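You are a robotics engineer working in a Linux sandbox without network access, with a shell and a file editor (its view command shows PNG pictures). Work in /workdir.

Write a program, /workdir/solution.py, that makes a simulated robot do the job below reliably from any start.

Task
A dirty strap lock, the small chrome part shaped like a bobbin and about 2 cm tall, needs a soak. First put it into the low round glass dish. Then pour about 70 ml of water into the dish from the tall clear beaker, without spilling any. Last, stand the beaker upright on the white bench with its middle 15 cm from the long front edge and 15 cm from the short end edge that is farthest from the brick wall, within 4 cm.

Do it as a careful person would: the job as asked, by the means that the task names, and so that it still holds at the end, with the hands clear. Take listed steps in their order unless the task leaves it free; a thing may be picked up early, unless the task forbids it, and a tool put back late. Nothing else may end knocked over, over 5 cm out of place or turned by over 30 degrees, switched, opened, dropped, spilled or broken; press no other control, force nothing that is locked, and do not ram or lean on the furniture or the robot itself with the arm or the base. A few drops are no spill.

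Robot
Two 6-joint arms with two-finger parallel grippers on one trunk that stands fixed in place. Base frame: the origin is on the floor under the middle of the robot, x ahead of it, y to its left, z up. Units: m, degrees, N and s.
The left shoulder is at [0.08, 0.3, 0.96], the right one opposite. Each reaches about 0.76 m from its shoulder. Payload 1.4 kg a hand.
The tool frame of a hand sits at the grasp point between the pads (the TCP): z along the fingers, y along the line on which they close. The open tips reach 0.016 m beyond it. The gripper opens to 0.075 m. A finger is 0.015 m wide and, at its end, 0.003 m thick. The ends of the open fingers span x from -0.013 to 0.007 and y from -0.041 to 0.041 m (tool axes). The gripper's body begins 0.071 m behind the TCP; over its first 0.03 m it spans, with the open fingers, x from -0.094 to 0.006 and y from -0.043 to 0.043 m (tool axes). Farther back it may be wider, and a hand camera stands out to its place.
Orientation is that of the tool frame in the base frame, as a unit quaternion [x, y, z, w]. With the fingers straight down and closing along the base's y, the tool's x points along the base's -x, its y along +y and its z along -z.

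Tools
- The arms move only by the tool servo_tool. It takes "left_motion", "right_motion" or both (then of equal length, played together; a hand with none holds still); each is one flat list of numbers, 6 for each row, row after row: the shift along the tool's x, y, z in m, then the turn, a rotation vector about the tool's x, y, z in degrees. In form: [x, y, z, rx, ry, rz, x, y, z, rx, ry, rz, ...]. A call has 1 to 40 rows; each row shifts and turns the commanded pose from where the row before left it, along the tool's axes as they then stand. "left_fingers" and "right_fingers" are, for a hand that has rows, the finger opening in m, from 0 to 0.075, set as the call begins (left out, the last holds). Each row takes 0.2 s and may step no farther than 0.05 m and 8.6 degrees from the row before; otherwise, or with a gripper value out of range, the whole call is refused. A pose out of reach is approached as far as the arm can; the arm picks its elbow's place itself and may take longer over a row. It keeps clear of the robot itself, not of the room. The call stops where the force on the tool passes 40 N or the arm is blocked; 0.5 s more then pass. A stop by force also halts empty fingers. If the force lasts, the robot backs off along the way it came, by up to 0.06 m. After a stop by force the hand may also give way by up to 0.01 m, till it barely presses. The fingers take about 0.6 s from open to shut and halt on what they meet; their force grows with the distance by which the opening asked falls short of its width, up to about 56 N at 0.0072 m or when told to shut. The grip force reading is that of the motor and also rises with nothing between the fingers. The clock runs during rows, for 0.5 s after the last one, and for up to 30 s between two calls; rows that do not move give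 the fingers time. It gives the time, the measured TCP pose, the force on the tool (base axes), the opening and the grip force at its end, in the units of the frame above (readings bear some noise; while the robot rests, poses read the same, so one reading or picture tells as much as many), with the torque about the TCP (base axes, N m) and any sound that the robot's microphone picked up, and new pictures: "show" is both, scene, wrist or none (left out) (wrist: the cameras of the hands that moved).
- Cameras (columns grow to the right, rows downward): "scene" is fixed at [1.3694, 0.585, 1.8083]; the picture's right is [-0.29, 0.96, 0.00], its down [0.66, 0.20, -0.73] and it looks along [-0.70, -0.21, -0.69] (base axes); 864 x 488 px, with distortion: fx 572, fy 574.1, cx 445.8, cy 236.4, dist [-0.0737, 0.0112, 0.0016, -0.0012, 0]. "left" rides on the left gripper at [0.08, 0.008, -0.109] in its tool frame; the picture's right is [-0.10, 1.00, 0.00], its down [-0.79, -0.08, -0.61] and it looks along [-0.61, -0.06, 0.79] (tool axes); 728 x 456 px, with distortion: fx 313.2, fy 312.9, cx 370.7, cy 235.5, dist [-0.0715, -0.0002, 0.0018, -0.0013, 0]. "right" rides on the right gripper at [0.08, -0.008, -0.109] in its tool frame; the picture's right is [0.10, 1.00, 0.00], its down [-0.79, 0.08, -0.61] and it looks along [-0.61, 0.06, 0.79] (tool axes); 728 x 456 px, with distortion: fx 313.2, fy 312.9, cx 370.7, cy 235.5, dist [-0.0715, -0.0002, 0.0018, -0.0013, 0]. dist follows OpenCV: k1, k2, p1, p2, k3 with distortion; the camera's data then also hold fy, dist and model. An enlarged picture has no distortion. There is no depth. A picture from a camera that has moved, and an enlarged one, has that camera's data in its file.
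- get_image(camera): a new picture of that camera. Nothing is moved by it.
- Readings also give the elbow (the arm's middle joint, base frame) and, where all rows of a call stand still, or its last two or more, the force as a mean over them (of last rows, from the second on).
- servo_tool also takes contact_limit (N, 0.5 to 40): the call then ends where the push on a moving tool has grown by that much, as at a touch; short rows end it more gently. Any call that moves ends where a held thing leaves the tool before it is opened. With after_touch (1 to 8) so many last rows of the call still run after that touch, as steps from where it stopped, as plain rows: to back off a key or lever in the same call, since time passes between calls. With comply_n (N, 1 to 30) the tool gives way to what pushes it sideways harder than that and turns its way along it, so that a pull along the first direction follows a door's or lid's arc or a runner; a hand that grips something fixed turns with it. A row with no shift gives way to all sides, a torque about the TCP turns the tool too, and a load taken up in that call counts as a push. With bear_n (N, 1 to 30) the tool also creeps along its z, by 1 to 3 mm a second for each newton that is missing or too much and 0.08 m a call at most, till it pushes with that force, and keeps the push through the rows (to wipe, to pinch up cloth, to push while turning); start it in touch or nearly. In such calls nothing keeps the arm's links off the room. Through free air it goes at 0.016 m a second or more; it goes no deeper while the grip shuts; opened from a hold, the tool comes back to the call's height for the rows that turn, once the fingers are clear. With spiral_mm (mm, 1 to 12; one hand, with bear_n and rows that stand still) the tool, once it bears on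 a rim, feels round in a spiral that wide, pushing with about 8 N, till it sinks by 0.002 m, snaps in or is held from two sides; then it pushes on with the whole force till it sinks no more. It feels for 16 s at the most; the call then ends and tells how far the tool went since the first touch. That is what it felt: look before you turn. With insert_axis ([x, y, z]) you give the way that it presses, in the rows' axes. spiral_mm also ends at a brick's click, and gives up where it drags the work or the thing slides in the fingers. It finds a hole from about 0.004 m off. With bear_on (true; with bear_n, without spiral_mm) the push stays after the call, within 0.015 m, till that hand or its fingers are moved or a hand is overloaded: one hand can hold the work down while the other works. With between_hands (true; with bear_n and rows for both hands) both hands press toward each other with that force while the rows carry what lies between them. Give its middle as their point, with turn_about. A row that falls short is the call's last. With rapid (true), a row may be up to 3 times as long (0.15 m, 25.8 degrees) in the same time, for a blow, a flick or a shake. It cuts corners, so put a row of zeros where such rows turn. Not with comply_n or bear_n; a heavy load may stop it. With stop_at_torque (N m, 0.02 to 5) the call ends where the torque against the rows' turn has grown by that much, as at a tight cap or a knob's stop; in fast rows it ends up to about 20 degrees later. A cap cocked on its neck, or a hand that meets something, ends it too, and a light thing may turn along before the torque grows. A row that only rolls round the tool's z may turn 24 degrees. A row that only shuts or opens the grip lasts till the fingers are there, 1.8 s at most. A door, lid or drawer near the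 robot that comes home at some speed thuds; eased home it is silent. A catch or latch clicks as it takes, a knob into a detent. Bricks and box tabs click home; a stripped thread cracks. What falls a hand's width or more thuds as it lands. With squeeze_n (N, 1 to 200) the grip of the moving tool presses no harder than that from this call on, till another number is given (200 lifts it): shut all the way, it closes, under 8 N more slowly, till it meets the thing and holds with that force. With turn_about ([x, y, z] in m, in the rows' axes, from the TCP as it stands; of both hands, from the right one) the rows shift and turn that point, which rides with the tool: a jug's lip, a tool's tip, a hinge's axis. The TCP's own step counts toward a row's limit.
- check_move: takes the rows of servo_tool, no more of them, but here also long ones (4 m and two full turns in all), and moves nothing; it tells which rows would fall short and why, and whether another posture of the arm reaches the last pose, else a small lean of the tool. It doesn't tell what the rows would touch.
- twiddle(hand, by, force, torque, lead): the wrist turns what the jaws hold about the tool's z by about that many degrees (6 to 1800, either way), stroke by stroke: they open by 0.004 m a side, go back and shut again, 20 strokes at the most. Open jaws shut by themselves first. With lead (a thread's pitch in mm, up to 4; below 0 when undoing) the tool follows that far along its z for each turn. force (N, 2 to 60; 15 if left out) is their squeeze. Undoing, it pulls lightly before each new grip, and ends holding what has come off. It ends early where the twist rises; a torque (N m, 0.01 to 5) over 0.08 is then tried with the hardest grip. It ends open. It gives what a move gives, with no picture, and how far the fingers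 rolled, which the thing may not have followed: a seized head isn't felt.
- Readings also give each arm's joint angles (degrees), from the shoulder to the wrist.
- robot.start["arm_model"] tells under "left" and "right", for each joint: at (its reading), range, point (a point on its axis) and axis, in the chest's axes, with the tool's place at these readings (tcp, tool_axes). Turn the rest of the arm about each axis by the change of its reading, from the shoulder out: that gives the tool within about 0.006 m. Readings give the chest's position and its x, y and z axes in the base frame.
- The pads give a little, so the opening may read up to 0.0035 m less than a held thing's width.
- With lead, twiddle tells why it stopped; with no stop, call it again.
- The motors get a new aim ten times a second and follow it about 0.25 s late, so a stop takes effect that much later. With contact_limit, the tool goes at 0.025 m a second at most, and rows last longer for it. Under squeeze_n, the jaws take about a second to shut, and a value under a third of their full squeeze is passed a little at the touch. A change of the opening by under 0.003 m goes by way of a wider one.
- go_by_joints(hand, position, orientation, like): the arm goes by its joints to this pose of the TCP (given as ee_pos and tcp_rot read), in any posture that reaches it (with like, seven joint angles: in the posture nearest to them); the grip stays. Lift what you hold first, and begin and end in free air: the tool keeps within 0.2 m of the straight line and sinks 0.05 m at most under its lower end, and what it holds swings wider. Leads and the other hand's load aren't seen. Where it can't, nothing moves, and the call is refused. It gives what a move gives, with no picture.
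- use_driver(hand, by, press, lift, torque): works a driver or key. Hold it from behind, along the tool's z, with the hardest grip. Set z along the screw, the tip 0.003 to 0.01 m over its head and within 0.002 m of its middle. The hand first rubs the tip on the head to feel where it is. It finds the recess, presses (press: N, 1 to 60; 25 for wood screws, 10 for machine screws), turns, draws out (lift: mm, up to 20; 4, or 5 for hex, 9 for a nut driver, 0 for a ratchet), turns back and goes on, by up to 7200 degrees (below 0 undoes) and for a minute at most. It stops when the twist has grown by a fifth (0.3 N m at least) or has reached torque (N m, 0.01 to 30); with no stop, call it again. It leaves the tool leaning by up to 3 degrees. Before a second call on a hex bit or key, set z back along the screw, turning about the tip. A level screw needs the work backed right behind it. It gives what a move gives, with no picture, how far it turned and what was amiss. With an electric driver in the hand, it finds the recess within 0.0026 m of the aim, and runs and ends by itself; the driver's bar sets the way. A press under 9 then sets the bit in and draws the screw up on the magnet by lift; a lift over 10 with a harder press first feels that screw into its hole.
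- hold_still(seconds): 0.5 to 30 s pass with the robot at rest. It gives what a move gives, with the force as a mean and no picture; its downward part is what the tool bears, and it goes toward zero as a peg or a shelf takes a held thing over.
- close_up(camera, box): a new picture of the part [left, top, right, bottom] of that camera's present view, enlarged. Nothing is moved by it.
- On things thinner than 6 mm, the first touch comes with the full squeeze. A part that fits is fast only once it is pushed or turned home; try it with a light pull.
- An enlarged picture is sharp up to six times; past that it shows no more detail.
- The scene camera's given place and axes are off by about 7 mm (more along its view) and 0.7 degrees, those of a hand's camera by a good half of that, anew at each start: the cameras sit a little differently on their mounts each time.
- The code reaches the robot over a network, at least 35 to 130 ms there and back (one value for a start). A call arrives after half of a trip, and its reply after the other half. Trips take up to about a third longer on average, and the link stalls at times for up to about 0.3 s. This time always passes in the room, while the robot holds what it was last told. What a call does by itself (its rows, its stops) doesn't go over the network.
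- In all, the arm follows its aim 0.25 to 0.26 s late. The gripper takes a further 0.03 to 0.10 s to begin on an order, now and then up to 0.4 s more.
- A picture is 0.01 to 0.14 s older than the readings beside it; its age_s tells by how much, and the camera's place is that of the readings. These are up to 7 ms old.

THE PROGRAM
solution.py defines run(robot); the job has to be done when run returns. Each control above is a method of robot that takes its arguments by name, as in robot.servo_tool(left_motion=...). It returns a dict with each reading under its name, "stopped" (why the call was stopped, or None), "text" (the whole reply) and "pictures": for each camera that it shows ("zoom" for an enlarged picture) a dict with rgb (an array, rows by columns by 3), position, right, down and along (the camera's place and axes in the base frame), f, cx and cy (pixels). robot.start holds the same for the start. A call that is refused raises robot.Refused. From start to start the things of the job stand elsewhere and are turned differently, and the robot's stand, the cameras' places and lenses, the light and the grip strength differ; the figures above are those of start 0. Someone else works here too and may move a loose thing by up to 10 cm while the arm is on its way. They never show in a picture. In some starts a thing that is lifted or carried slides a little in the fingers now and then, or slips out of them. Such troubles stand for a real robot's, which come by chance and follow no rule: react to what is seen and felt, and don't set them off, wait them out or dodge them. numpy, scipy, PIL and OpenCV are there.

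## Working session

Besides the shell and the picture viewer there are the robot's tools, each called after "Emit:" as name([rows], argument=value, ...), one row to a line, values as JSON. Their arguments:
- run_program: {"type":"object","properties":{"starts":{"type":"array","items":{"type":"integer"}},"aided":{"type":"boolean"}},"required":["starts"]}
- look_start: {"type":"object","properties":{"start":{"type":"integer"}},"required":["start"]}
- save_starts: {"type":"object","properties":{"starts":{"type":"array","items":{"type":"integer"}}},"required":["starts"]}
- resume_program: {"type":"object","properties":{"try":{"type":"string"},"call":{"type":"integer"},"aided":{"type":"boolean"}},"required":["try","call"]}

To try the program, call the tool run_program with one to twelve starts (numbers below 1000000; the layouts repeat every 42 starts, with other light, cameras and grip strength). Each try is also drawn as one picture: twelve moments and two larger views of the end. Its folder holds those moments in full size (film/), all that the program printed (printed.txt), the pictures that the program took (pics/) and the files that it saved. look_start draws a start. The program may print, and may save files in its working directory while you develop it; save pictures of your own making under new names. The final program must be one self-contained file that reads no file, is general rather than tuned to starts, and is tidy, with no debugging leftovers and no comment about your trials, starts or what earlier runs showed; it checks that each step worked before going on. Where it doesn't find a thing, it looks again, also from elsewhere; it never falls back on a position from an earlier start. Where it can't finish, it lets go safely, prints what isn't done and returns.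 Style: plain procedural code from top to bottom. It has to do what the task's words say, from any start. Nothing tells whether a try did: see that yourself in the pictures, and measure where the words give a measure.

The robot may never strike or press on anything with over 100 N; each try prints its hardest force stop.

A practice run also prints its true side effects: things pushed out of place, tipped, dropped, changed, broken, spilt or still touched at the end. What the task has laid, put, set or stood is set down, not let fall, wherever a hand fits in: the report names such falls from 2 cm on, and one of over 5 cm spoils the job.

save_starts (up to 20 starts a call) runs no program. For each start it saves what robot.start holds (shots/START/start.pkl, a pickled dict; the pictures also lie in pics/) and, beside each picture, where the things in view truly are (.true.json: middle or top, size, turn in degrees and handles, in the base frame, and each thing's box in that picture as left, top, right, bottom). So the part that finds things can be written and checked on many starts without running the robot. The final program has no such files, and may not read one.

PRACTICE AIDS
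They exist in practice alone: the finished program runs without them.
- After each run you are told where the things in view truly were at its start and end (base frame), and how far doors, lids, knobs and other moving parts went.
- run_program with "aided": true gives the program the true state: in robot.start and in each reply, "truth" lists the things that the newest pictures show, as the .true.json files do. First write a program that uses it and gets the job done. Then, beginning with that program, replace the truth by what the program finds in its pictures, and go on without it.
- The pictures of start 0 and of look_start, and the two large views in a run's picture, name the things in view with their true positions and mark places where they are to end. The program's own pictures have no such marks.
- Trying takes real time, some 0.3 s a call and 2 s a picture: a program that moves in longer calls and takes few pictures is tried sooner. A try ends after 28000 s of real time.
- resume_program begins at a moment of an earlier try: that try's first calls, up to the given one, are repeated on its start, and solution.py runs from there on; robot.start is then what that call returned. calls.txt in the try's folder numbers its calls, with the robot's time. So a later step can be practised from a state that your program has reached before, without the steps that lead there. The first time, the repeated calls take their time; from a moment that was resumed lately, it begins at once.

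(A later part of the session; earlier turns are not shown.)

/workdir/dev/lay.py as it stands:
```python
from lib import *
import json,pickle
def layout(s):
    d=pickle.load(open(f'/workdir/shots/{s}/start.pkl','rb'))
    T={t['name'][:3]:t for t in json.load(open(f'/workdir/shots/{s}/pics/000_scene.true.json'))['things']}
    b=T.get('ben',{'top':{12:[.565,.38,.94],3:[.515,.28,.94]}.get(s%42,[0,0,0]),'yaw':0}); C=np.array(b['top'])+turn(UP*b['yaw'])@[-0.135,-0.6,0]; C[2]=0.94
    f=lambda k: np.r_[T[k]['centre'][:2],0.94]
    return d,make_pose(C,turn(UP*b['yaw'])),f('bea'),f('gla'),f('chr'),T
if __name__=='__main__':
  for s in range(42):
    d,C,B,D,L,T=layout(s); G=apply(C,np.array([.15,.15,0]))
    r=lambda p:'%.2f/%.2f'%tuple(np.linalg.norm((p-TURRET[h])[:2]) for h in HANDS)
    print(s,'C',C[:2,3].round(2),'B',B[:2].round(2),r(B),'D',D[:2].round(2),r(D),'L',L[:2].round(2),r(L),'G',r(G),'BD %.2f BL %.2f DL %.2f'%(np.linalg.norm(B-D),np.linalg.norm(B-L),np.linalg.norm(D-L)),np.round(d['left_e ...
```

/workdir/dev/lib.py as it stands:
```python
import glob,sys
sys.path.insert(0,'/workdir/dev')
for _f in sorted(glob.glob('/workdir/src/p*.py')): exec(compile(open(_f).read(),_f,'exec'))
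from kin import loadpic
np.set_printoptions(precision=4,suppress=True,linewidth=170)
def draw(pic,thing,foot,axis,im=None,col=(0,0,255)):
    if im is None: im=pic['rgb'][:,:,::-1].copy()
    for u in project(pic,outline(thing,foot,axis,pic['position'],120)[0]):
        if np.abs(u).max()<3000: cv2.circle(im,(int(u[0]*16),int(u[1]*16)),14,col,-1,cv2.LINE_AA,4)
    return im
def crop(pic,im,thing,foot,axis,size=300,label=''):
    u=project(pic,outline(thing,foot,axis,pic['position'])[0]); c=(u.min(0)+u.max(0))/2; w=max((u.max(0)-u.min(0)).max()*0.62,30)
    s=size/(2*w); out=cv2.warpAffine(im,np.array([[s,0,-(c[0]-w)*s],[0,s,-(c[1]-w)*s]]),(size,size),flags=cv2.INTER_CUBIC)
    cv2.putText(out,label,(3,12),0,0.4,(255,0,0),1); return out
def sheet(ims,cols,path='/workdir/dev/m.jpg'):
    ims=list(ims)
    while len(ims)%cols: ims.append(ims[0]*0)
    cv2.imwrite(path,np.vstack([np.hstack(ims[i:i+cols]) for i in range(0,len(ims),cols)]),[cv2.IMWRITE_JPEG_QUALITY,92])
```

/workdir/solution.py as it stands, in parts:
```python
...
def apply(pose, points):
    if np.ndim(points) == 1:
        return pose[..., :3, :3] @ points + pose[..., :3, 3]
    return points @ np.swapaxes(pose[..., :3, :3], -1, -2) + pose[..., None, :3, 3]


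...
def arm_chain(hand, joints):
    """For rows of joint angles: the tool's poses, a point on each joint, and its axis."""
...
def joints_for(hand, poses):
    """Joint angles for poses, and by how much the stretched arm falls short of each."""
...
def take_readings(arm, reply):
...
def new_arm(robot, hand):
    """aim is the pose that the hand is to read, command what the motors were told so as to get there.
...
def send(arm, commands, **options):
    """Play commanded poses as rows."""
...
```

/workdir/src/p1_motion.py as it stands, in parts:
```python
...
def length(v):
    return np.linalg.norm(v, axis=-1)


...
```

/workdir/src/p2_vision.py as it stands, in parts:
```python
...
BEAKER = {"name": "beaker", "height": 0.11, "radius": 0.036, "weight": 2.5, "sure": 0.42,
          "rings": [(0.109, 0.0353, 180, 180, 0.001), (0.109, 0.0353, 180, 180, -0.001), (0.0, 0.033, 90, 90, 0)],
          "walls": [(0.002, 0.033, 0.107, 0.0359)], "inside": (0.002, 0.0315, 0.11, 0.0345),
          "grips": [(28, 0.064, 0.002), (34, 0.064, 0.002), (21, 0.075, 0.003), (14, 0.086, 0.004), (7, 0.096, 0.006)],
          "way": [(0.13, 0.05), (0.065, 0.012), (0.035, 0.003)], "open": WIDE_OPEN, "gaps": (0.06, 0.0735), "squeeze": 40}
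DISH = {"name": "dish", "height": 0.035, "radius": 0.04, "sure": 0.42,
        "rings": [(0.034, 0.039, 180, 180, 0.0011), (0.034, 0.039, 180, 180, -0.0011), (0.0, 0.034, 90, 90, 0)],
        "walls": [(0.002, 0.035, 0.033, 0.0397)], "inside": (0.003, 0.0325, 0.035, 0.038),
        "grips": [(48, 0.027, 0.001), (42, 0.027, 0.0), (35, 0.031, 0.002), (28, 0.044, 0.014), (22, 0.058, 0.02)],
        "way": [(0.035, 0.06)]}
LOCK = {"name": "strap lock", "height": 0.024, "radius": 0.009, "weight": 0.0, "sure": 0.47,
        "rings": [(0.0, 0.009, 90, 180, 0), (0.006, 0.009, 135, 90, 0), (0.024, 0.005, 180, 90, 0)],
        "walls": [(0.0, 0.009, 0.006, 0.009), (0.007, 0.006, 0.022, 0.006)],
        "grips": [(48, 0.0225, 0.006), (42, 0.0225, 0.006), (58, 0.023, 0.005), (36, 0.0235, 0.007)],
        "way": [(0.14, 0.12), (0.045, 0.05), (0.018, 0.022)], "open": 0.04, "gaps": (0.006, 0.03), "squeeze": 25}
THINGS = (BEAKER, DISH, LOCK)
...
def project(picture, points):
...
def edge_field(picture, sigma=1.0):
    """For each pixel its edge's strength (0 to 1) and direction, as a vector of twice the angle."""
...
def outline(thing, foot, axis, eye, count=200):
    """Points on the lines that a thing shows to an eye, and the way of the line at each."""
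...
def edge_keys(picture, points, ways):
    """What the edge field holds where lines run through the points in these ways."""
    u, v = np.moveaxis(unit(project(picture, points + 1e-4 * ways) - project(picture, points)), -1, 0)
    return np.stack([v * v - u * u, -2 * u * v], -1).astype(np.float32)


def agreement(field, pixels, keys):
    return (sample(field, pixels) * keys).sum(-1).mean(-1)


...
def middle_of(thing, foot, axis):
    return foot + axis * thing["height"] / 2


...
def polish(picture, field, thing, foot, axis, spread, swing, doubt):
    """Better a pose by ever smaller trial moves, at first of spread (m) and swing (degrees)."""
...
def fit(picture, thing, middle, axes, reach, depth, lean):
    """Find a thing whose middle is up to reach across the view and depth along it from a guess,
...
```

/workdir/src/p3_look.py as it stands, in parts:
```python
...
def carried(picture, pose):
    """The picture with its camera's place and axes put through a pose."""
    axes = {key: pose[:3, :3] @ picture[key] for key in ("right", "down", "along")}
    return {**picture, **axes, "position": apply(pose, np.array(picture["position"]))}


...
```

View /workdir/dev/m.jpg

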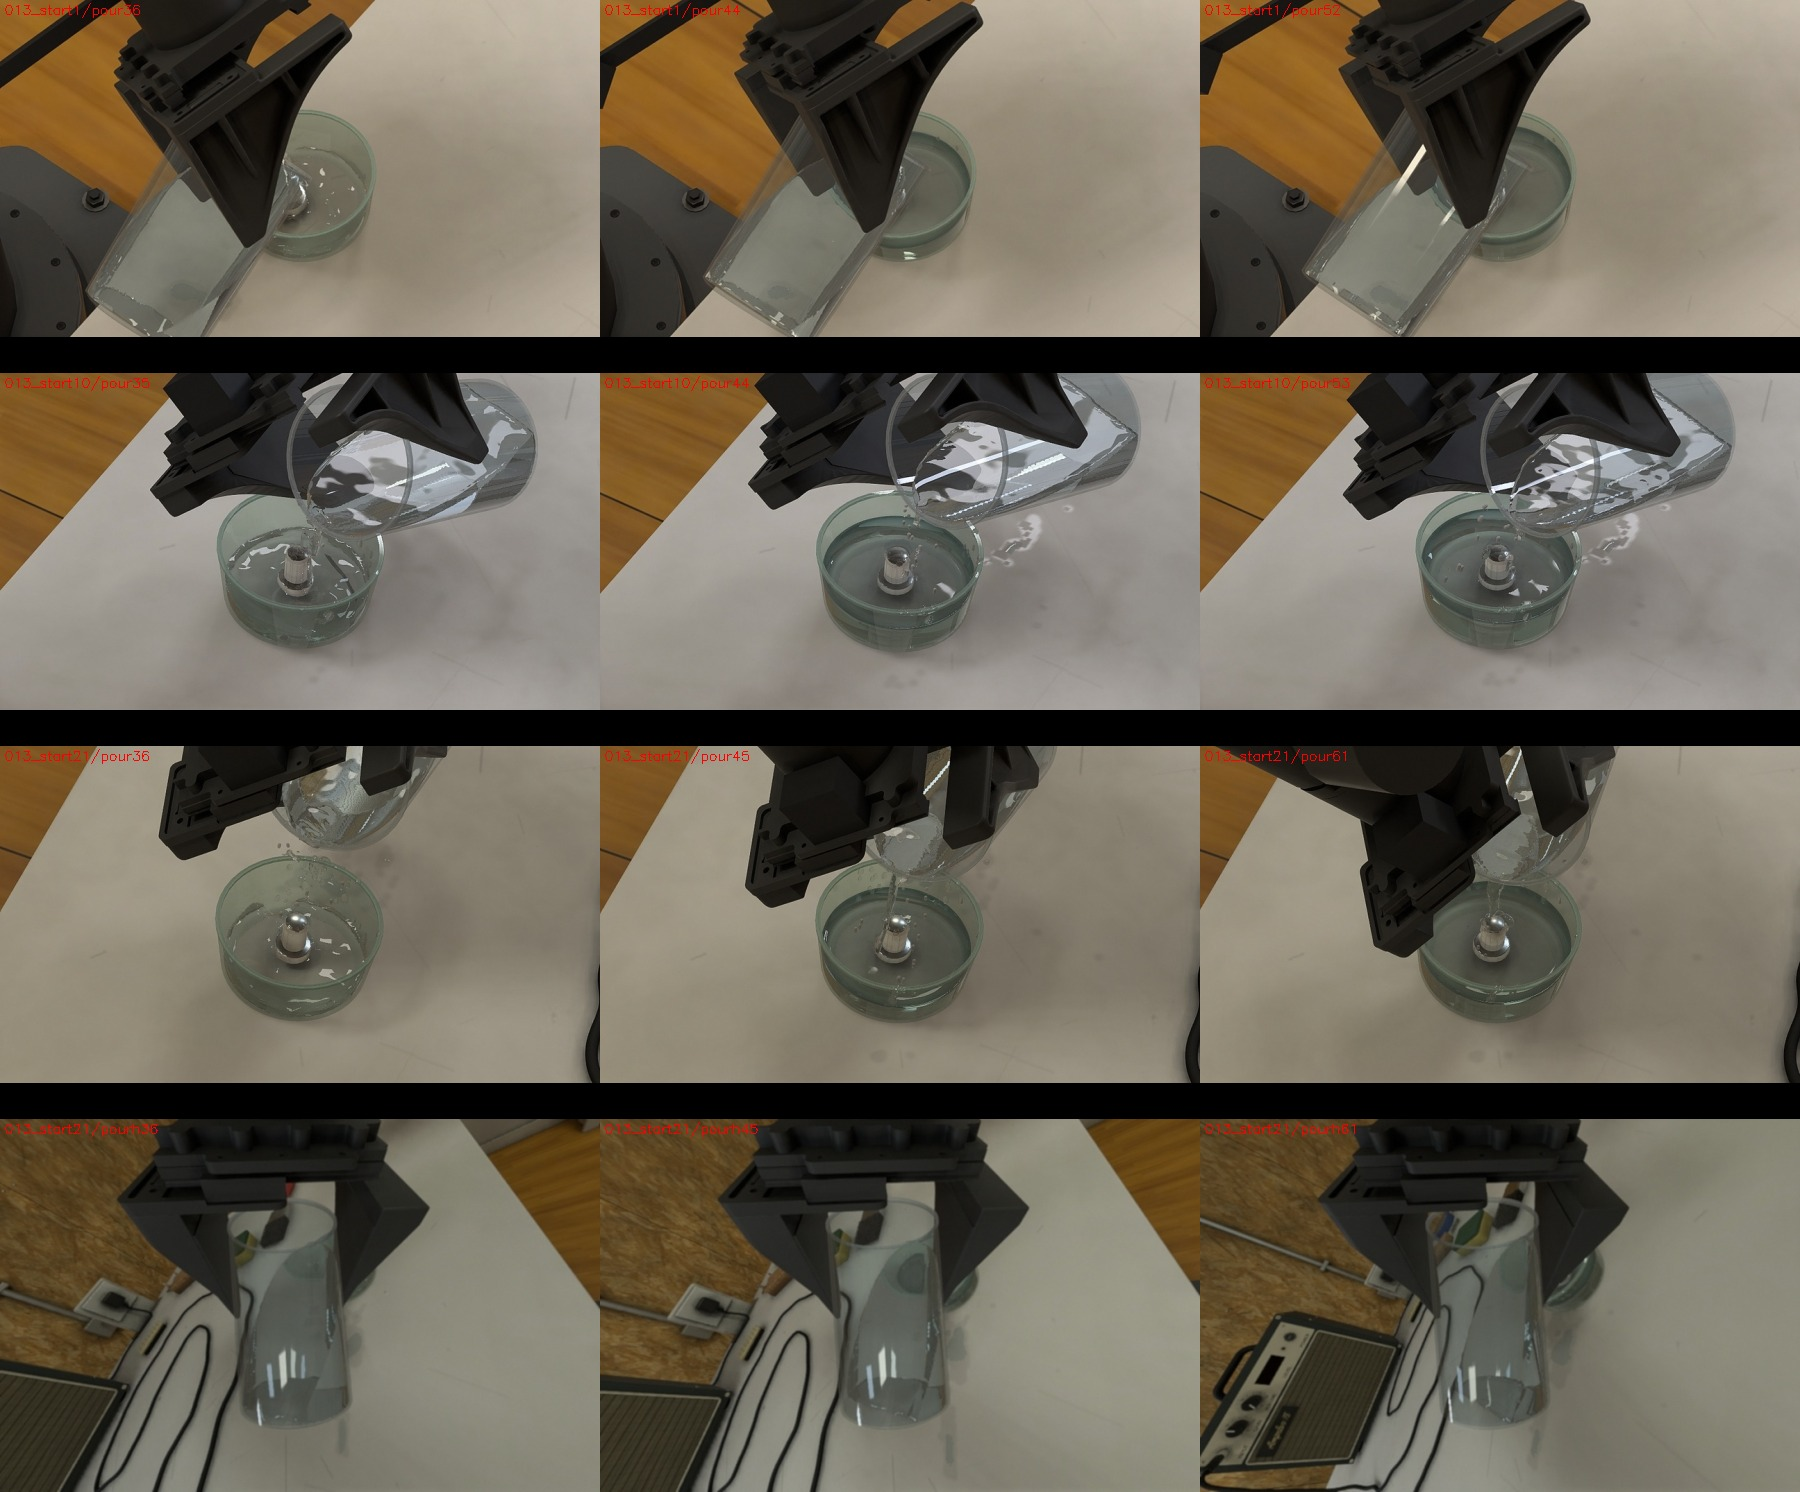

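```bash
cd /workdir; awk '$2>88 && $2<108' runs/013_start21/calls.txt | tr '\n' ';'; cat > dev/exp_play.py <<'E'
def run(robot):
    h='left'; arm=new_arm(robot,h); out=[]
    q0=joints_for(h,arm['read'])[0]
    for j,amp in ((0,2.5),(4,5),(5,8)):
        for d in amp*np.array([0,.5,1,.8,.6,.4,.2,0,-.2,-.5,-1,-.8,-.6,-.4,-.2,0,.2,.5,0]):
            q=q0.copy(); q[j]+=d+(1 if j==0 else 2)*0
            q[0]+=2.5
            send(arm,arm_chain(h,q[None])[0])
            r=robot.get_image(camera=h); take_readings(arm,r); t={t['name'][:3]:t for t in r['truth']}['bea']
            b=apply(np.linalg.inv(arm['read']),np.array(t['centre']))*1000
            print(j,d,(arm['joints']-q0)[[0,4,5]],b,t['tilt'])
E
cat src/p*.py dev/exp_play.py > solution.py
```

```text
60 88.8 s servo_tool;61 90.7 s servo_tool;62 92.3 s servo_tool;63 92.4 s close_up;64 93.1 s close_up;65 96.4 s servo_tool;66 96.4 s close_up;67 99.7 s servo_tool;68 100.0 s close_up;69 103.2 s servo_tool;70 103.3 s close_up;71 103.7 s close_up;
```

Emit:
resume_program(try="runs/013_start21", call=65, aided=true)

```text
start 21: the program crashed; ended at 97 s after 2 calls; force stops 0; side effects: water jug is still touched; picture: runs/014_start21/film.png
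truly, at the start (base frame, m): chrome strap lock middle [0.467, 0.131, 0.952], turned 62.0 degrees; glass cleaning dish middle [0.578, 0.143, 0.958], turned -51.0 degrees; beaker of water middle [0.592, 0.293, 0.995], turned 64.0 degrees; bench front strip top [0.565, 0.33, 0.94], turned 0.0 degrees
truly, at the end (base frame, m): chrome strap lock middle [0.576, 0.147, 0.956], turned 70.0 degrees; glass cleaning dish middle [0.578, 0.143, 0.958], turned -51.0 degrees; beaker of water middle [0.584, 0.292, 1.015], turned 41.0 degrees; bench front strip top [0.565, 0.33, 0.94], turned 0.0 degrees; guitar lead middle [0.85, 0.332, 0.959]; sponge middle [0.82, 0.02, 0.956]; dusting brush middle [0.72, -0.08, 0.948], turned 90.0 degrees; red lead plug middle [0.78, 0.642, 0.947], turned 0.0 degrees
Traceback (most recent call last):
  File "solution.py", line 1213, in run
    r=robot.get_image(camera=h); take_readings(arm,r); t={t['name'][:3]:t for t in r['truth']}['bea']
                                 ~~~~~~~~~~~~~^^^^^^^
  File "solution.py", line 143, in take_readings
    a = reply[hand + "_joint angles"]
        ~~~~~^^^^^^^^^^^^^^^^^^^^^^^^
KeyError: 'left_joint angles'
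```

```bash
cd /workdir; sed -i 's/ take_readings(arm,r);//' dev/exp_play.py; cat src/p*.py dev/exp_play.py > solution.py
```

```text
(no output)
```

Emit:
resume_program(try="runs/013_start21", call=65, aided=true)

```text
start 21: the program ran to its end; ended at 146 s after 114 calls; force stops 0; side effects: water jug is still touched; picture: runs/015_start21/film.png
truly, at the start (base frame, m): chrome strap lock middle [0.467, 0.131, 0.952], turned 62.0 degrees; glass cleaning dish middle [0.578, 0.143, 0.958], turned -51.0 degrees; beaker of water middle [0.592, 0.293, 0.995], turned 64.0 degrees; bench front strip top [0.565, 0.33, 0.94], turned 0.0 degrees
truly, at the end (base frame, m): chrome strap lock middle [0.576, 0.147, 0.956], turned 70.0 degrees; glass cleaning dish middle [0.578, 0.143, 0.958], turned -51.0 degrees; beaker of water middle [0.584, 0.295, 1.013], turned 43.0 degrees; bench front strip top [0.565, 0.33, 0.94], turned 0.0 degrees; guitar lead middle [0.85, 0.332, 0.959]; sponge middle [0.82, 0.02, 0.956]; dusting brush middle [0.72, -0.08, 0.948], turned 90.0 degrees; red lead plug middle [0.78, 0.642, 0.947], turned 0.0 degrees
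0 0.0 [2.6 0.1 0.5] [ 8.5 -2.2  0.1] 1
0 1.25 [3.7 0.1 0.2] [ 9.  -2.4  0.3] 1
0 2.5 [5.  0.1 0. ] [ 9.  -1.5  0.1] 1
0 2.0 [4.7 0.1 0.2] [ 9.7  0.6 -1. ] 1
0 1.5 [4.2 0.1 0.3] [ 9.3  0.2 -0.2] 1
0 1.0 [3.8 0.3 0.2] [ 8.8  0.2 -0.7] 1
0 0.5 [3.3 0.3 0.4] [ 8.9  0.2 -0.6] 1
0 0.0 [2.8 0.3 0.3] [ 9.2  0.5 -0.3] 1
0 -0.5 [2.4 0.2 0.5] [ 8.3 -0.7  0.1] 1
0 -1.25 [1.8 0.3 0.4] [ 8.9  0.3 -1.2] 1
0 -2.5 [0.3 0.3 0.3] [ 9.  -0.3 -0.6] 1
0 -2.0 [0.6 0.4 0.3] [ 8.7 -2.6  0.5] 1
0 -1.5 [1.  0.2 0.4] [ 8.1 -2.   0.7] 1
0 -1.0 [1.5 0.3 0.4] [ 9.3 -2.1  0.5] 1
0 -0.5 [2.1 0.4 0.3] [ 9.3 -2.   0.4] 1
0 0.0 [2.3 0.3 0.4] [ 9.6 -1.8 -0.6] 1
0 0.5 [3.  0.3 0.2] [ 9.9 -2.  -0.7] 1
0 1.25 [3.5 0.2 0.3] [ 9.7 -2.2 -0.8] 1
0 0.0 [2.8 0.3 0.4] [10.4  0.8 -1.7] 1
4 0.0 [2.8 0.3 0.3] [10.5  0.9 -1.7] 1
4 2.5 [2.8 2.5 0.3] [10.1  0.4 -1.1] 1
4 5.0 [2.8 4.8 0.3] [10.6 -0.3 -1.2] 2
4 4.0 [2.7 4.3 0.3] [ 9.7  0.7 -1.4] 2
4 3.0 [2.7 3.6 0.5] [10.5  0.7 -1.4] 1
4 2.0 [2.7 2.6 0.3] [ 9.9  0.4 -1.4] 1
4 1.0 [2.7 1.6 0.3] [ 9.7 -0.5 -0.6] 1
4 0.0 [2.6 0.5 0.3] [ 9.5  0.2 -1.2] 1
4 -1.0 [ 2.7 -0.3  0.3] [10.  -0.3 -1.2] 1
4 -2.5 [ 2.6 -2.   0.3] [10.7  0.3 -1.5] 2
4 -5.0 [ 2.6 -4.4  0.3] [10.1  0.8 -1.5] 3
4 -4.0 [ 2.6 -3.9  0.3] [ 9.5  0.2 -1.8] 3
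4 -3.0 [ 2.6 -3.2  0.3] [ 9.8 -0.5 -1.7] 2
4 -2.0 [ 2.6 -2.1  0.3] [ 9.9  0.2 -1.3] 2
4 -1.0 [ 2.6 -1.   0.3] [10.4 -0.3 -1.2] 1
4 0.0 [2.6 0.  0.3] [10.3 -0.6 -1.5] 1
4 1.0 [2.7 1.1 0.3] [ 9.4 -0.8 -1.6] 0
4 2.5 [2.6 2.2 0.3] [10.6 -0.1 -1.6] 1
4 0.0 [2.6 0.8 0.3] [ 9.8 -0.2 -1.1] 1
5 0.0 [2.6 0.8 0.3] [ 9.8 -0.2 -1.1] 1
5 4.0 [2.6 0.1 4. ] [ 9.5  0.6 -1.5] 4
5 8.0 [2.5 0.1 7.8] [ 9.9  0.1 -2. ] 7
5 6.4 [2.5 0.2 6.8] [ 9.9  0.7 -1.5] 6
5 4.8 [2.6 0.2 5.4] [10.1  0.5 -1.4] 5
5 3.2 [2.6 0.3 3.8] [10.3 -0.1 -1.2] 4
5 1.6 [2.6 0.4 2. ] [10.2 -0.8 -1.3] 2
5 0.0 [2.7 0.4 0.7] [ 9.9 -1.1 -0.7] 1
5 -1.6 [ 2.6  0.4 -1. ] [10.3 -0.9 -0.9] 1
5 -4.0 [ 2.6  0.4 -3.3] [10.6 -0.9 -0.9] 3
5 -8.0 [ 2.6  0.3 -7.2] [10.8 -0.7 -1. ] 6
5 -6.4 [ 2.8  0.4 -6. ] [10.3 -2.3 -0.9] 5
5 -4.8 [ 2.7  0.3 -4.8] [10.1 -1.8 -0.5] 4
5 -3.2 [ 2.7  0.4 -3.3] [ 9.9 -1.5 -1.2] 2
5 -1.6 [ 2.7  0.3 -1.5] [10.1 -0.9 -0.6] 1
5 0.0 [ 2.7  0.4 -0.2] [10.  -1.7 -0.7] 0
5 1.6 [2.6 0.2 1.6] [ 9.6 -0.8 -0.8] 2
5 4.0 [2.7 0.3 4.1] [ 9.7 -0.3 -1.1] 4
5 0.0 [2.7 0.3 0.6] [ 9.9 -0.4 -1.4] 1
```

```bash
cd /workdir; for s in 1 10 21; do echo == $s; grep -B1 -E "shift" runs/013_start$s/log.txt | grep -v '^--' | paste - - | sed -E 's/\t[0-9.]+ +/ /' | cut -c1-150; done
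cat > dev/show.py <<'E'
# show.py cols size run:n,n ...   draws saved fits
from lib import *
def loadfit(f):
    d=pickle.load(open(f,'rb')); p=d['picture']; p['rgb']=cv2.imdecode(p['rgb'],1); H,W=p['rgb'].shape[:2]
    p['hidden']=np.unpackbits(p['hidden'])[:H*W].reshape(H,W)>0; d['thing']={t['name']:t for t in THINGS}[d['name']]; return d
def tile(d,size,label):
    p=d['picture']; im=crop(p,draw(p,d['thing'],d['foot'],d['axis']),d['thing'],d['foot'],d['axis'],size)
    if d['camera']!='scene': im=im[::-1,::-1].copy()
    cv2.putText(im,label,(3,14),0,0.5,(255,0,0),1); return im
if __name__=='__main__':
    ims=[]
    for a in sys.argv[3:]:
        r,ns=a.split(':')
        for n in ns.split(','):
            d=loadfit(f'/workdir/runs/{r}/fits/{int(n):03d}.pkl'); ims.append(tile(d,int(sys.argv[2]),f"{r[9:]}:{n} {d['score']:.2f}"))
    sheet(ims,int(sys.argv[1]))
E
```

```text
== 1
19.4 #5 left dish 0.77/1.00 d [ -9.5 -12.1 -17.9] lean 3.9 shift [  0.3 -17.2  -5.5] twist [-0.4 -3.9  0.3]
27.8 #6 right dish 0.71/1.00 d [-12.6 -24.6  -2.9] lean 3.6 shift [-12.2 -15.2   1.6] twist [-2.5 -1.8  1.7]
49.3 #16 right strap lock 0.61/1.00 d [ 6.6 -2.4 -1.7] lean 0.5 shift [ -5.6 -17.7  -0.2] twist [-2.5 -1.8  1.7]
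53.9 #17 right strap lock 0.60/1.00 d [ 3.2 -6.4 -1. ] lean 0.9 shift [ -2.4 -24.1  -1.2] twist [-2.5 -1.8  1.7]
56.3 #18 right strap lock 0.54/1.00 d [-1.5 -2.2  0.7] lean 1.4 shift [ -3.9 -26.3  -0.4] twist [-2.5 -1.8  1.7]
75.4 #21 right dish 0.71/1.00 d [-3.2 -0.4  1.3] lean 0.6 shift [ -7.5 -26.2   0.8] twist [-2.9 -1.7  2.1]
93.4 #27 right beaker 0.62/1.00 d [ 3.8  6.5 -0.3] lean 2.0 shift [ -4.8 -17.6   0.3] twist [-3.7 -1.5  3.9]
97.1 #28 right beaker 0.53/1.00 d [-0.1 -8.2  0.4] lean 0.3 shift [ -5.  -25.9   0.4] twist [-3.7 -1.2  3.8]
98.9 #29 right beaker 0.56/1.00 d [ 1.1 -0.9  0.8] lean 0.7 shift [ -3.6 -26.7   1.7] twist [-3.7 -2.   4. ]
122.9 #35 right dish 0.50/1.00 d [-7.2  7.3 -2.6] lean 0.7 shift [-11.2 -20.3  -2.1] twist [-3.6 -1.4  3.7]
164.8 #43 right dish 0.49/1.00 d [ 3.2  8.5 -1.1] lean 0.6 shift [ -7.4 -12.4  -4.2] twist [-3.4 -1.2  3.2]
221.3 #51 right dish 0.47/1.00 d [ 0.8  0.2 -0.3] lean 0.5 shift [ -7.3 -12.1  -4.4] twist [-3.5 -0.9  3.6]
== 10
18.0 #4 left beaker 0.64/1.00 d [13.6 23.   0.4] lean 1.6 shift [16.6 23.8  5.6] twist [-0.5 -1.5  0.4]
26.2 #5 right dish 0.75/1.00 d [ 7.3 17.5 11.9] lean 1.9 shift [ 5.1 13.4  6.3] twist [ 0.8  1.6 -0.5]
45.2 #15 left strap lock 0.71/1.00 d [11.5 -1.8 -5.6] lean 1.1 shift [28.  22.1  0. ] twist [-0.5 -1.5  0.4]
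49.5 #16 left strap lock 0.74/1.00 d [-11.1  -6.5  -0.2] lean 1.9 shift [16.9 15.6 -0.2] twist [-0.5 -1.5  0.4]
53.1 #17 left strap lock 0.68/1.00 d [-3.9 -2.9  1.1] lean 2.4 shift [13.  12.6  0.9] twist [-0.5 -1.5  0.4]
70.5 #20 left dish 0.74/1.00 d [-8.  -6.9  5.2] lean 2.2 shift [3.  7.1 4.8] twist [-0.7  0.7  0.5]
87.7 #26 left beaker 0.62/1.00 d [ 5.6 12.4  0.3] lean 3.4 shift [ 5.6 21.3 -1.8] twist [-1.3  3.8  1.7]
91.0 #27 left beaker 0.56/1.00 d [ 3.9 -4.2  2.4] lean 3.5 shift [10.5 16.8  5.1] twist [-1.   0.3  1.2]
92.7 #28 left beaker 0.58/1.00 d [-1.7 -5.1 -0.8] lean 0.6 shift [ 8.7 11.6  4.4] twist [-0.8  0.1  0.8]
109.9 #33 left dish 0.54/1.00 d [  2.  -23.4  -5.3] lean 1.1 shift [ 10.1 -10.3  -3. ] twist [-0.9  1.1  1.1]
151.7 #42 left dish 0.53/1.00 d [-1.7  4.8  3.7] lean 0.6 shift [ 8.  -6.   1.7] twist [-0.6  1.1  0.5]
201.2 #51 left dish 0.51/1.00 d [ 0.8 -3.4 -1.1] lean 0.3 shift [ 8.5 -9.7  1.2] twist [-0.5  1.   0.2]
280.7 #65 right beaker 0.54/1.00 d [-0.1  6.   6.5] lean 0.4 shift [ 4.7 19.2 11.9] twist [ 0.7  2.  -0.4]
284.3 #66 right beaker 0.49/1.00 d [-1.9 -1.1  1.7] lean 0.5 shift [ 3.  18.  13.8] twist [ 1.   1.8 -0.9]
286.0 #67 right beaker 0.47/1.00 d [-0.7 -0.4  0.3] lean 0.1 shift [ 2.3 17.6 14.1] twist [ 1.   1.8 -1. ]
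== 21
17.9 #5 left beaker 0.63/1.00 d [ -5.5 -15.1  -6.5] lean 2.0 shift [ -8.4 -11.9 -10.8] twist [-1.2  1.4  0.8]
26.3 #6 right dish 0.75/1.00 d [-12.4 -13.3 -12.2] lean 2.6 shift [-7.6 -7.9 -1.8] twist [-0.3 -2.6  0.2]
46.3 #16 left strap lock 0.72/1.00 d [ 15.3  -2.7 -10.7] lean 3.7 shift [  6.9 -14.6 -21.5] twist [-1.2  1.4  0.8]
50.9 #17 left strap lock 0.70/1.00 d [-4.5  3.6 11.9] lean 3.1 shift [  2.4 -11.   -9.7] twist [-1.2  1.4  0.8]
53.1 #18 left strap lock 0.71/1.00 d [-1.1  0.4  1.7] lean 2.4 shift [  1.3 -10.6  -7.9] twist [-1.2  1.4  0.8]
65.5 #21 left dish 0.71/1.00 d [-6.9  4.   3.4] lean 2.8 shift [-2.5 -7.6 -3.1] twist [-1.2 -1.5  0.8]
80.9 #27 left beaker 0.57/1.00 d [ 6.  -4.   0.7] lean 0.5 shift [  3.3 -11.   -2.8] twist [-1.4 -1.3  1.3]
84.3 #28 left beaker 0.52/1.00 d [-2.7  1.2 -0.6] lean 0.6 shift [  0.8 -10.1  -3.1] twist [-1.2 -1.7  0.8]
85.9 #29 left beaker 0.49/1.00 d [-0.8 -0.5  0.2] lean 0.2 shift [  0.  -10.6  -2.8] twist [-1.1 -1.7  0.6]
103.2 #34 left dish 0.44/1.00 d [-2.8  4.3  8.6] lean 2.2 shift [-3.5 -3.9  2. ] twist [-1.4  0.3  1.3]
146.0 #43 left dish 0.42/1.00 d [  2.6 -19.   -2.6] lean 0.9 shift [ -1.  -21.7  -2.4] twist [-1.6  1.   1.7]
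226.6 #60 left dish 0.50/1.00 d [ 1.1  2.3 -2.7] lean 2.2 shift [  0.1 -22.2  -1.2] twist [-0.7 -0.   0.1]
300.2 #73 right beaker 0.60/1.00 d [ 9.  -2.4 -1.5] lean 4.0 shift [ -3.  -10.8 -11.7] twist [-1.3  0.9  1.9]
304.6 #74 right beaker 0.47/1.00 d [ 5.8 -2.8  3.2] lean 3.7 shift [  3.8 -13.2  -4.2] twist [-0.8 -2.7  1.2]
307.1 #75 right beaker 0.47/1.00 d [-0.  -1.6 -0.4] lean 0.3 shift [  3.7 -14.7  -4.6] twist [-0.9 -2.6  1.4]
```

```bash
cd /workdir; python dev/show.py 4 460 013_start1:35,43 013_start10:33,42 013_start21:34,43,5,73 013_start10:26 013_start1:3 013_start16:28,29; grep -m3 NO runs/013_start16/log.txt
```

```text
90.5 #22 left beaker 0.35/0.91 NO d [-27.9   0.7  -9.4] lean 5.2
107.1 #26 left beaker 0.27/1.00 NO d [ 12.3 -10.8  10.2] lean 1.7
123.9 #30 left beaker 0.27/1.00 NO d [  2.1  -1.6 -10.4] lean 4.2
```

View /workdir/dev/m.jpg

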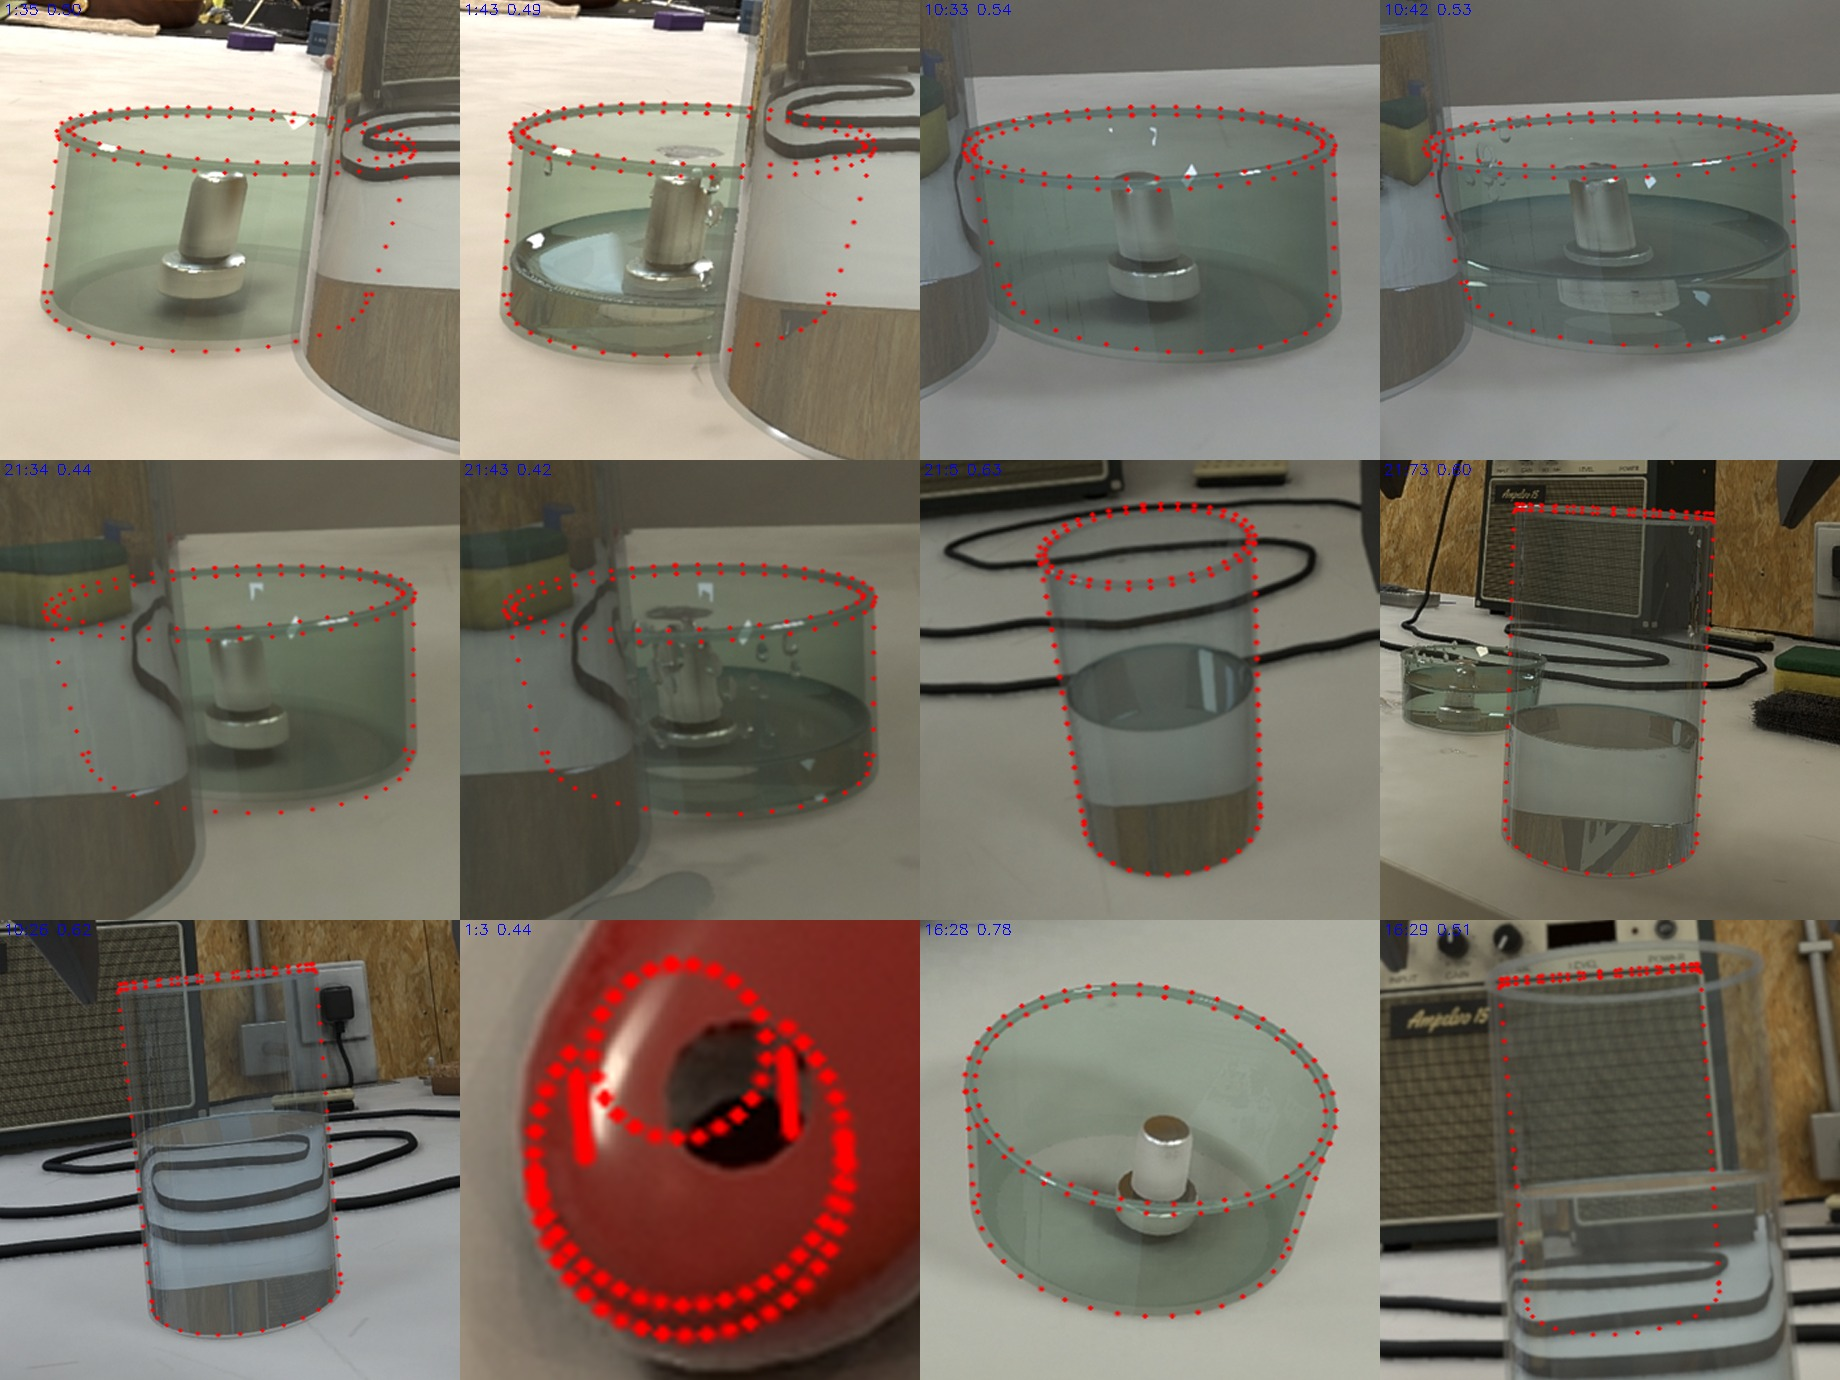

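```bash
cd /workdir; python - <<'E'
import json
for t in json.load(open('shots/0/pics/000_scene.true.json'))['things'][:3]: print(t)
E
cat > dev/t9.py <<'E'
from show import *
ims=[]
for r,n in (('013_start10',33),('013_start10',20),('013_start10',28),('013_start21',5),('013_start10',17),('013_start1',18)):
    d=loadfit(f'/workdir/runs/{r}/fits/{n:03d}.pkl'); p=d['picture']
    im=crop(p,p['rgb'][:,:,::-1].copy(),d['thing'],d['foot'],d['axis'],660)[::-1,::-1].astype(float)
    lo,hi=np.percentile(im,[3,99]); ims.append(np.clip((im-lo)/(hi-lo)*255,0,255).astype(np.uint8))
sheet(ims,3)
E
python dev/t9.py
```

```text
{'name': 'chrome strap lock', 'centre': [0.672, 0.16, 0.952], 'size': [0.018, 0.018, 0.024], 'yaw': 163.0, 'tilt': 0, 'foot_top_z': [0.94, 0.964], 'box': [337, 269, 346, 282]}
{'name': 'glass cleaning dish', 'centre': [0.625, 0.031, 0.958], 'size': [0.08, 0.078, 0.035], 'yaw': 33.0, 'tilt': 0, 'foot_top_z': [0.94, 0.975], 'box': [274, 225, 313, 261]}
{'name': 'beaker of water', 'centre': [0.636, 0.274, 0.995], 'size': [0.072, 0.07, 0.11], 'yaw': -97.0, 'tilt': 0, 'foot_top_z': [0.94, 1.05], 'box': [378, 227, 416, 290]}
```

View /workdir/dev/m.jpg

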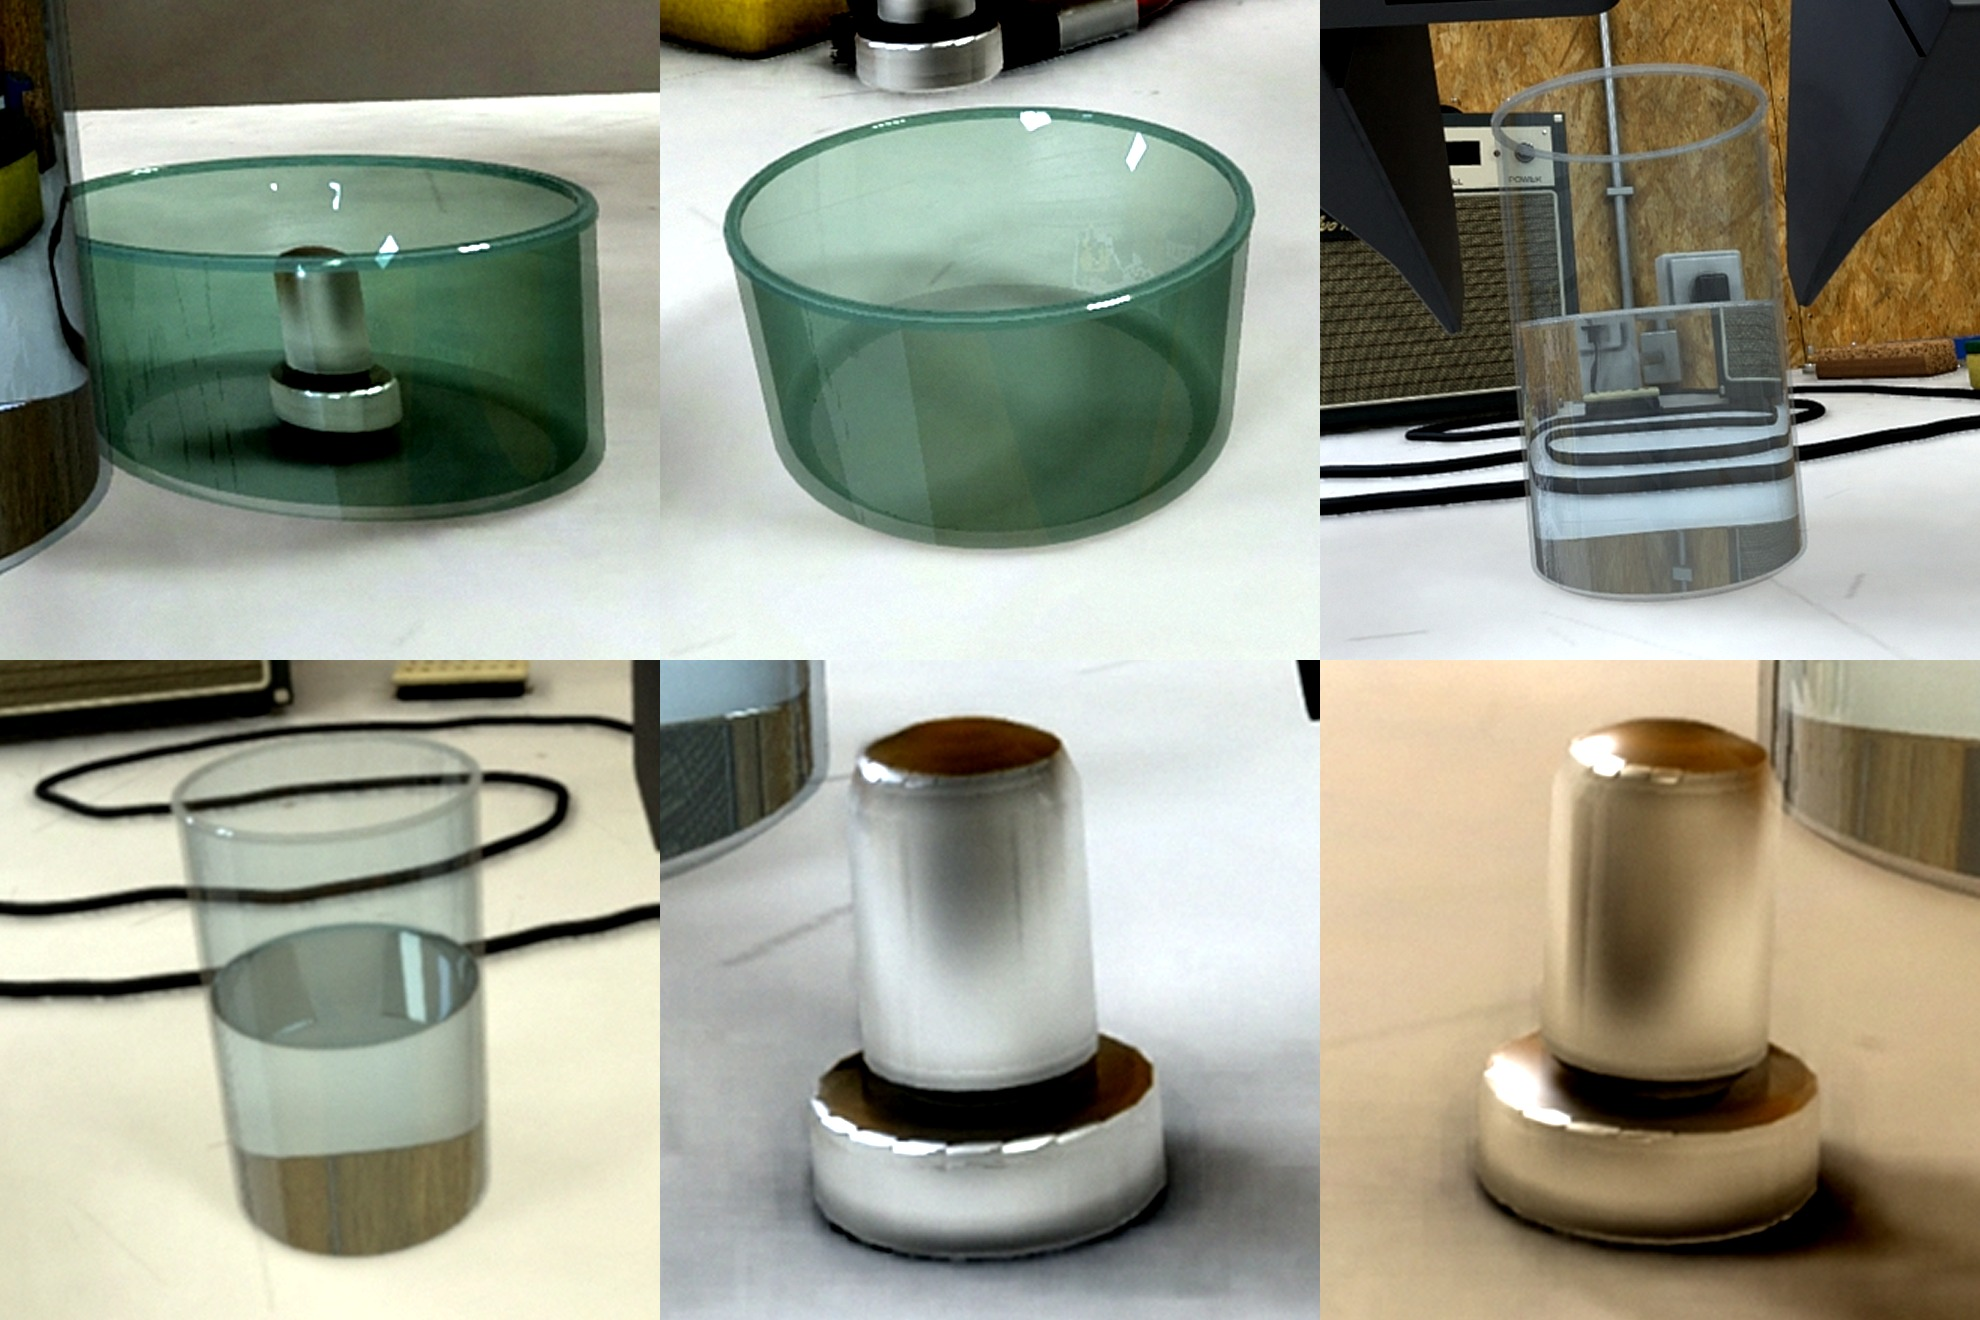

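```bash
cd /workdir; cat > dev/calib.py <<'E'
from show import *
from lay import layout
from multiprocessing import Pool
import copy
cv2.setNumThreads(1)
def model(name,m):
    m=np.array(m)/1000
    if name=='beaker': return {**BEAKER,'rings':[(m[0],m[1],180,180,m[2]),(m[0],m[1],180,180,-m[2]),(0.0003,m[3],90,90,0),(m[4],m[5],90,90,0)],'walls':[(.002,m[6],.107,m[7]),(.003,m[8],.033,m[9])]}
    if name=='dish': return {**DISH,'rings':[(m[0],m[1],180,180,m[2]),(m[0],m[1],180,180,-m[2]),(0.0003,m[3],90,90,0),(m[4],m[5],90,90,0)],'walls':[(.002,m[6],.032,m[7]),(.005,m[8],.032,m[9])]}
    return {**LOCK,'rings':[(0.0003,m[0],90,180,0),(m[1],m[2],135,90,0),(m[3],m[4],90,90,0),(m[5],m[6],180,90,0)],'walls':[(.0005,m[7],.005,m[7]),(.008,m[8],.022,m[8])]}
M={'beaker':[109.5,35.4,1.0,32.5,2.2,31.2,33.1,35.9,31.9,32.7],'dish':[34.3,39,1.1,35,4,33.5,36.2,39.7,34.5,37.7],'strap lock':[8.7,5.6,8.7,7.5,5.8,23.5,5.2,9,6]}
def job(name):
    D=[]
    for r in (1,10,21,16):
        true=dict(zip(('beaker','dish','strap lock'),layout(r)[2:5]))[name]; ns=0
        for f in sorted(glob.glob(f'/workdir/runs/013_start{r}/fits/*.pkl'))[:{1:29,10:33,21:29,16:21}[r]]:
            d=loadfit(f)
            if d['name']!=name or d['score']<0.48 or d['shown']<0.9: continue
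            if d['camera']=='scene':
                ns+=1
                if ns>1: continue
                d['true']=true
            d['field']=edge_field(d['picture']); d['f']=f[-22:]; D.append(d)
    m=np.array(M[name],float); step=0.05 if name=='strap lock' else 0.1
    def sc(th):
        t=0
        for d in D:
            pts,w=outline(th,d['foot'],d['axis'],d['picture']['position'],400); t+=agreement(d['field'],project(d['picture'],pts),edge_keys(d['picture'],pts,w))
        return t/len(D)
    for it in range(5):
        th=model(name,m)
        for d in D:
            if it==0: _,d['foot'],d['axis']=fit(d['picture'],th,middle_of(th,d['foot'],d['axis']),[d['axis']],0.006,0.02,5)
            _,d['foot'],d['axis']=polish(d['picture'],d['field'],th,d['foot'],d['axis'],0.0004,0.8,lambda a,b:0)
        for k in range(len(m)):
            g=np.arange(-6,7)*step; m[k]+=g[np.argmax([sc(model(name,m+x*np.eye(len(m))[k])) for x in g])]
    out=f'{name} {len(D)} {m.round(2).tolist()} {sc(model(name,m)):.3f} dist ratio '
    for d in D:
        if 'true' in d: out+=' %.4f'%(length(d['foot']-d['picture']['position'])/length(d['true']-d['picture']['position']))
    return out
with Pool(2) as p: print('\n'.join(p.map(job,list(M),1)))
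E
OMP_NUM_THREADS=1 python dev/calib.py
```

```text
beaker 22 [109.5, 35.3, 1.1, 31.8, 1.8, 32.1, 32.9, 35.9, 32.2, 32.6] 0.677 dist ratio  1.0006 1.0070 1.0073 1.0040
dish 14 [34.4, 38.9, 1.2, 34.7, 3.0, 34.1, 35.9, 39.7, 34.1, 38.2] 0.759 dist ratio  0.9958 1.0018 1.0042 0.9970
strap lock 16 [8.75, 5.65, 8.75, 7.45, 6.0, 23.45, 5.15, 9.05, 6.05] 0.736 dist ratio  1.0059 0.9937 1.0085 1.0228
```

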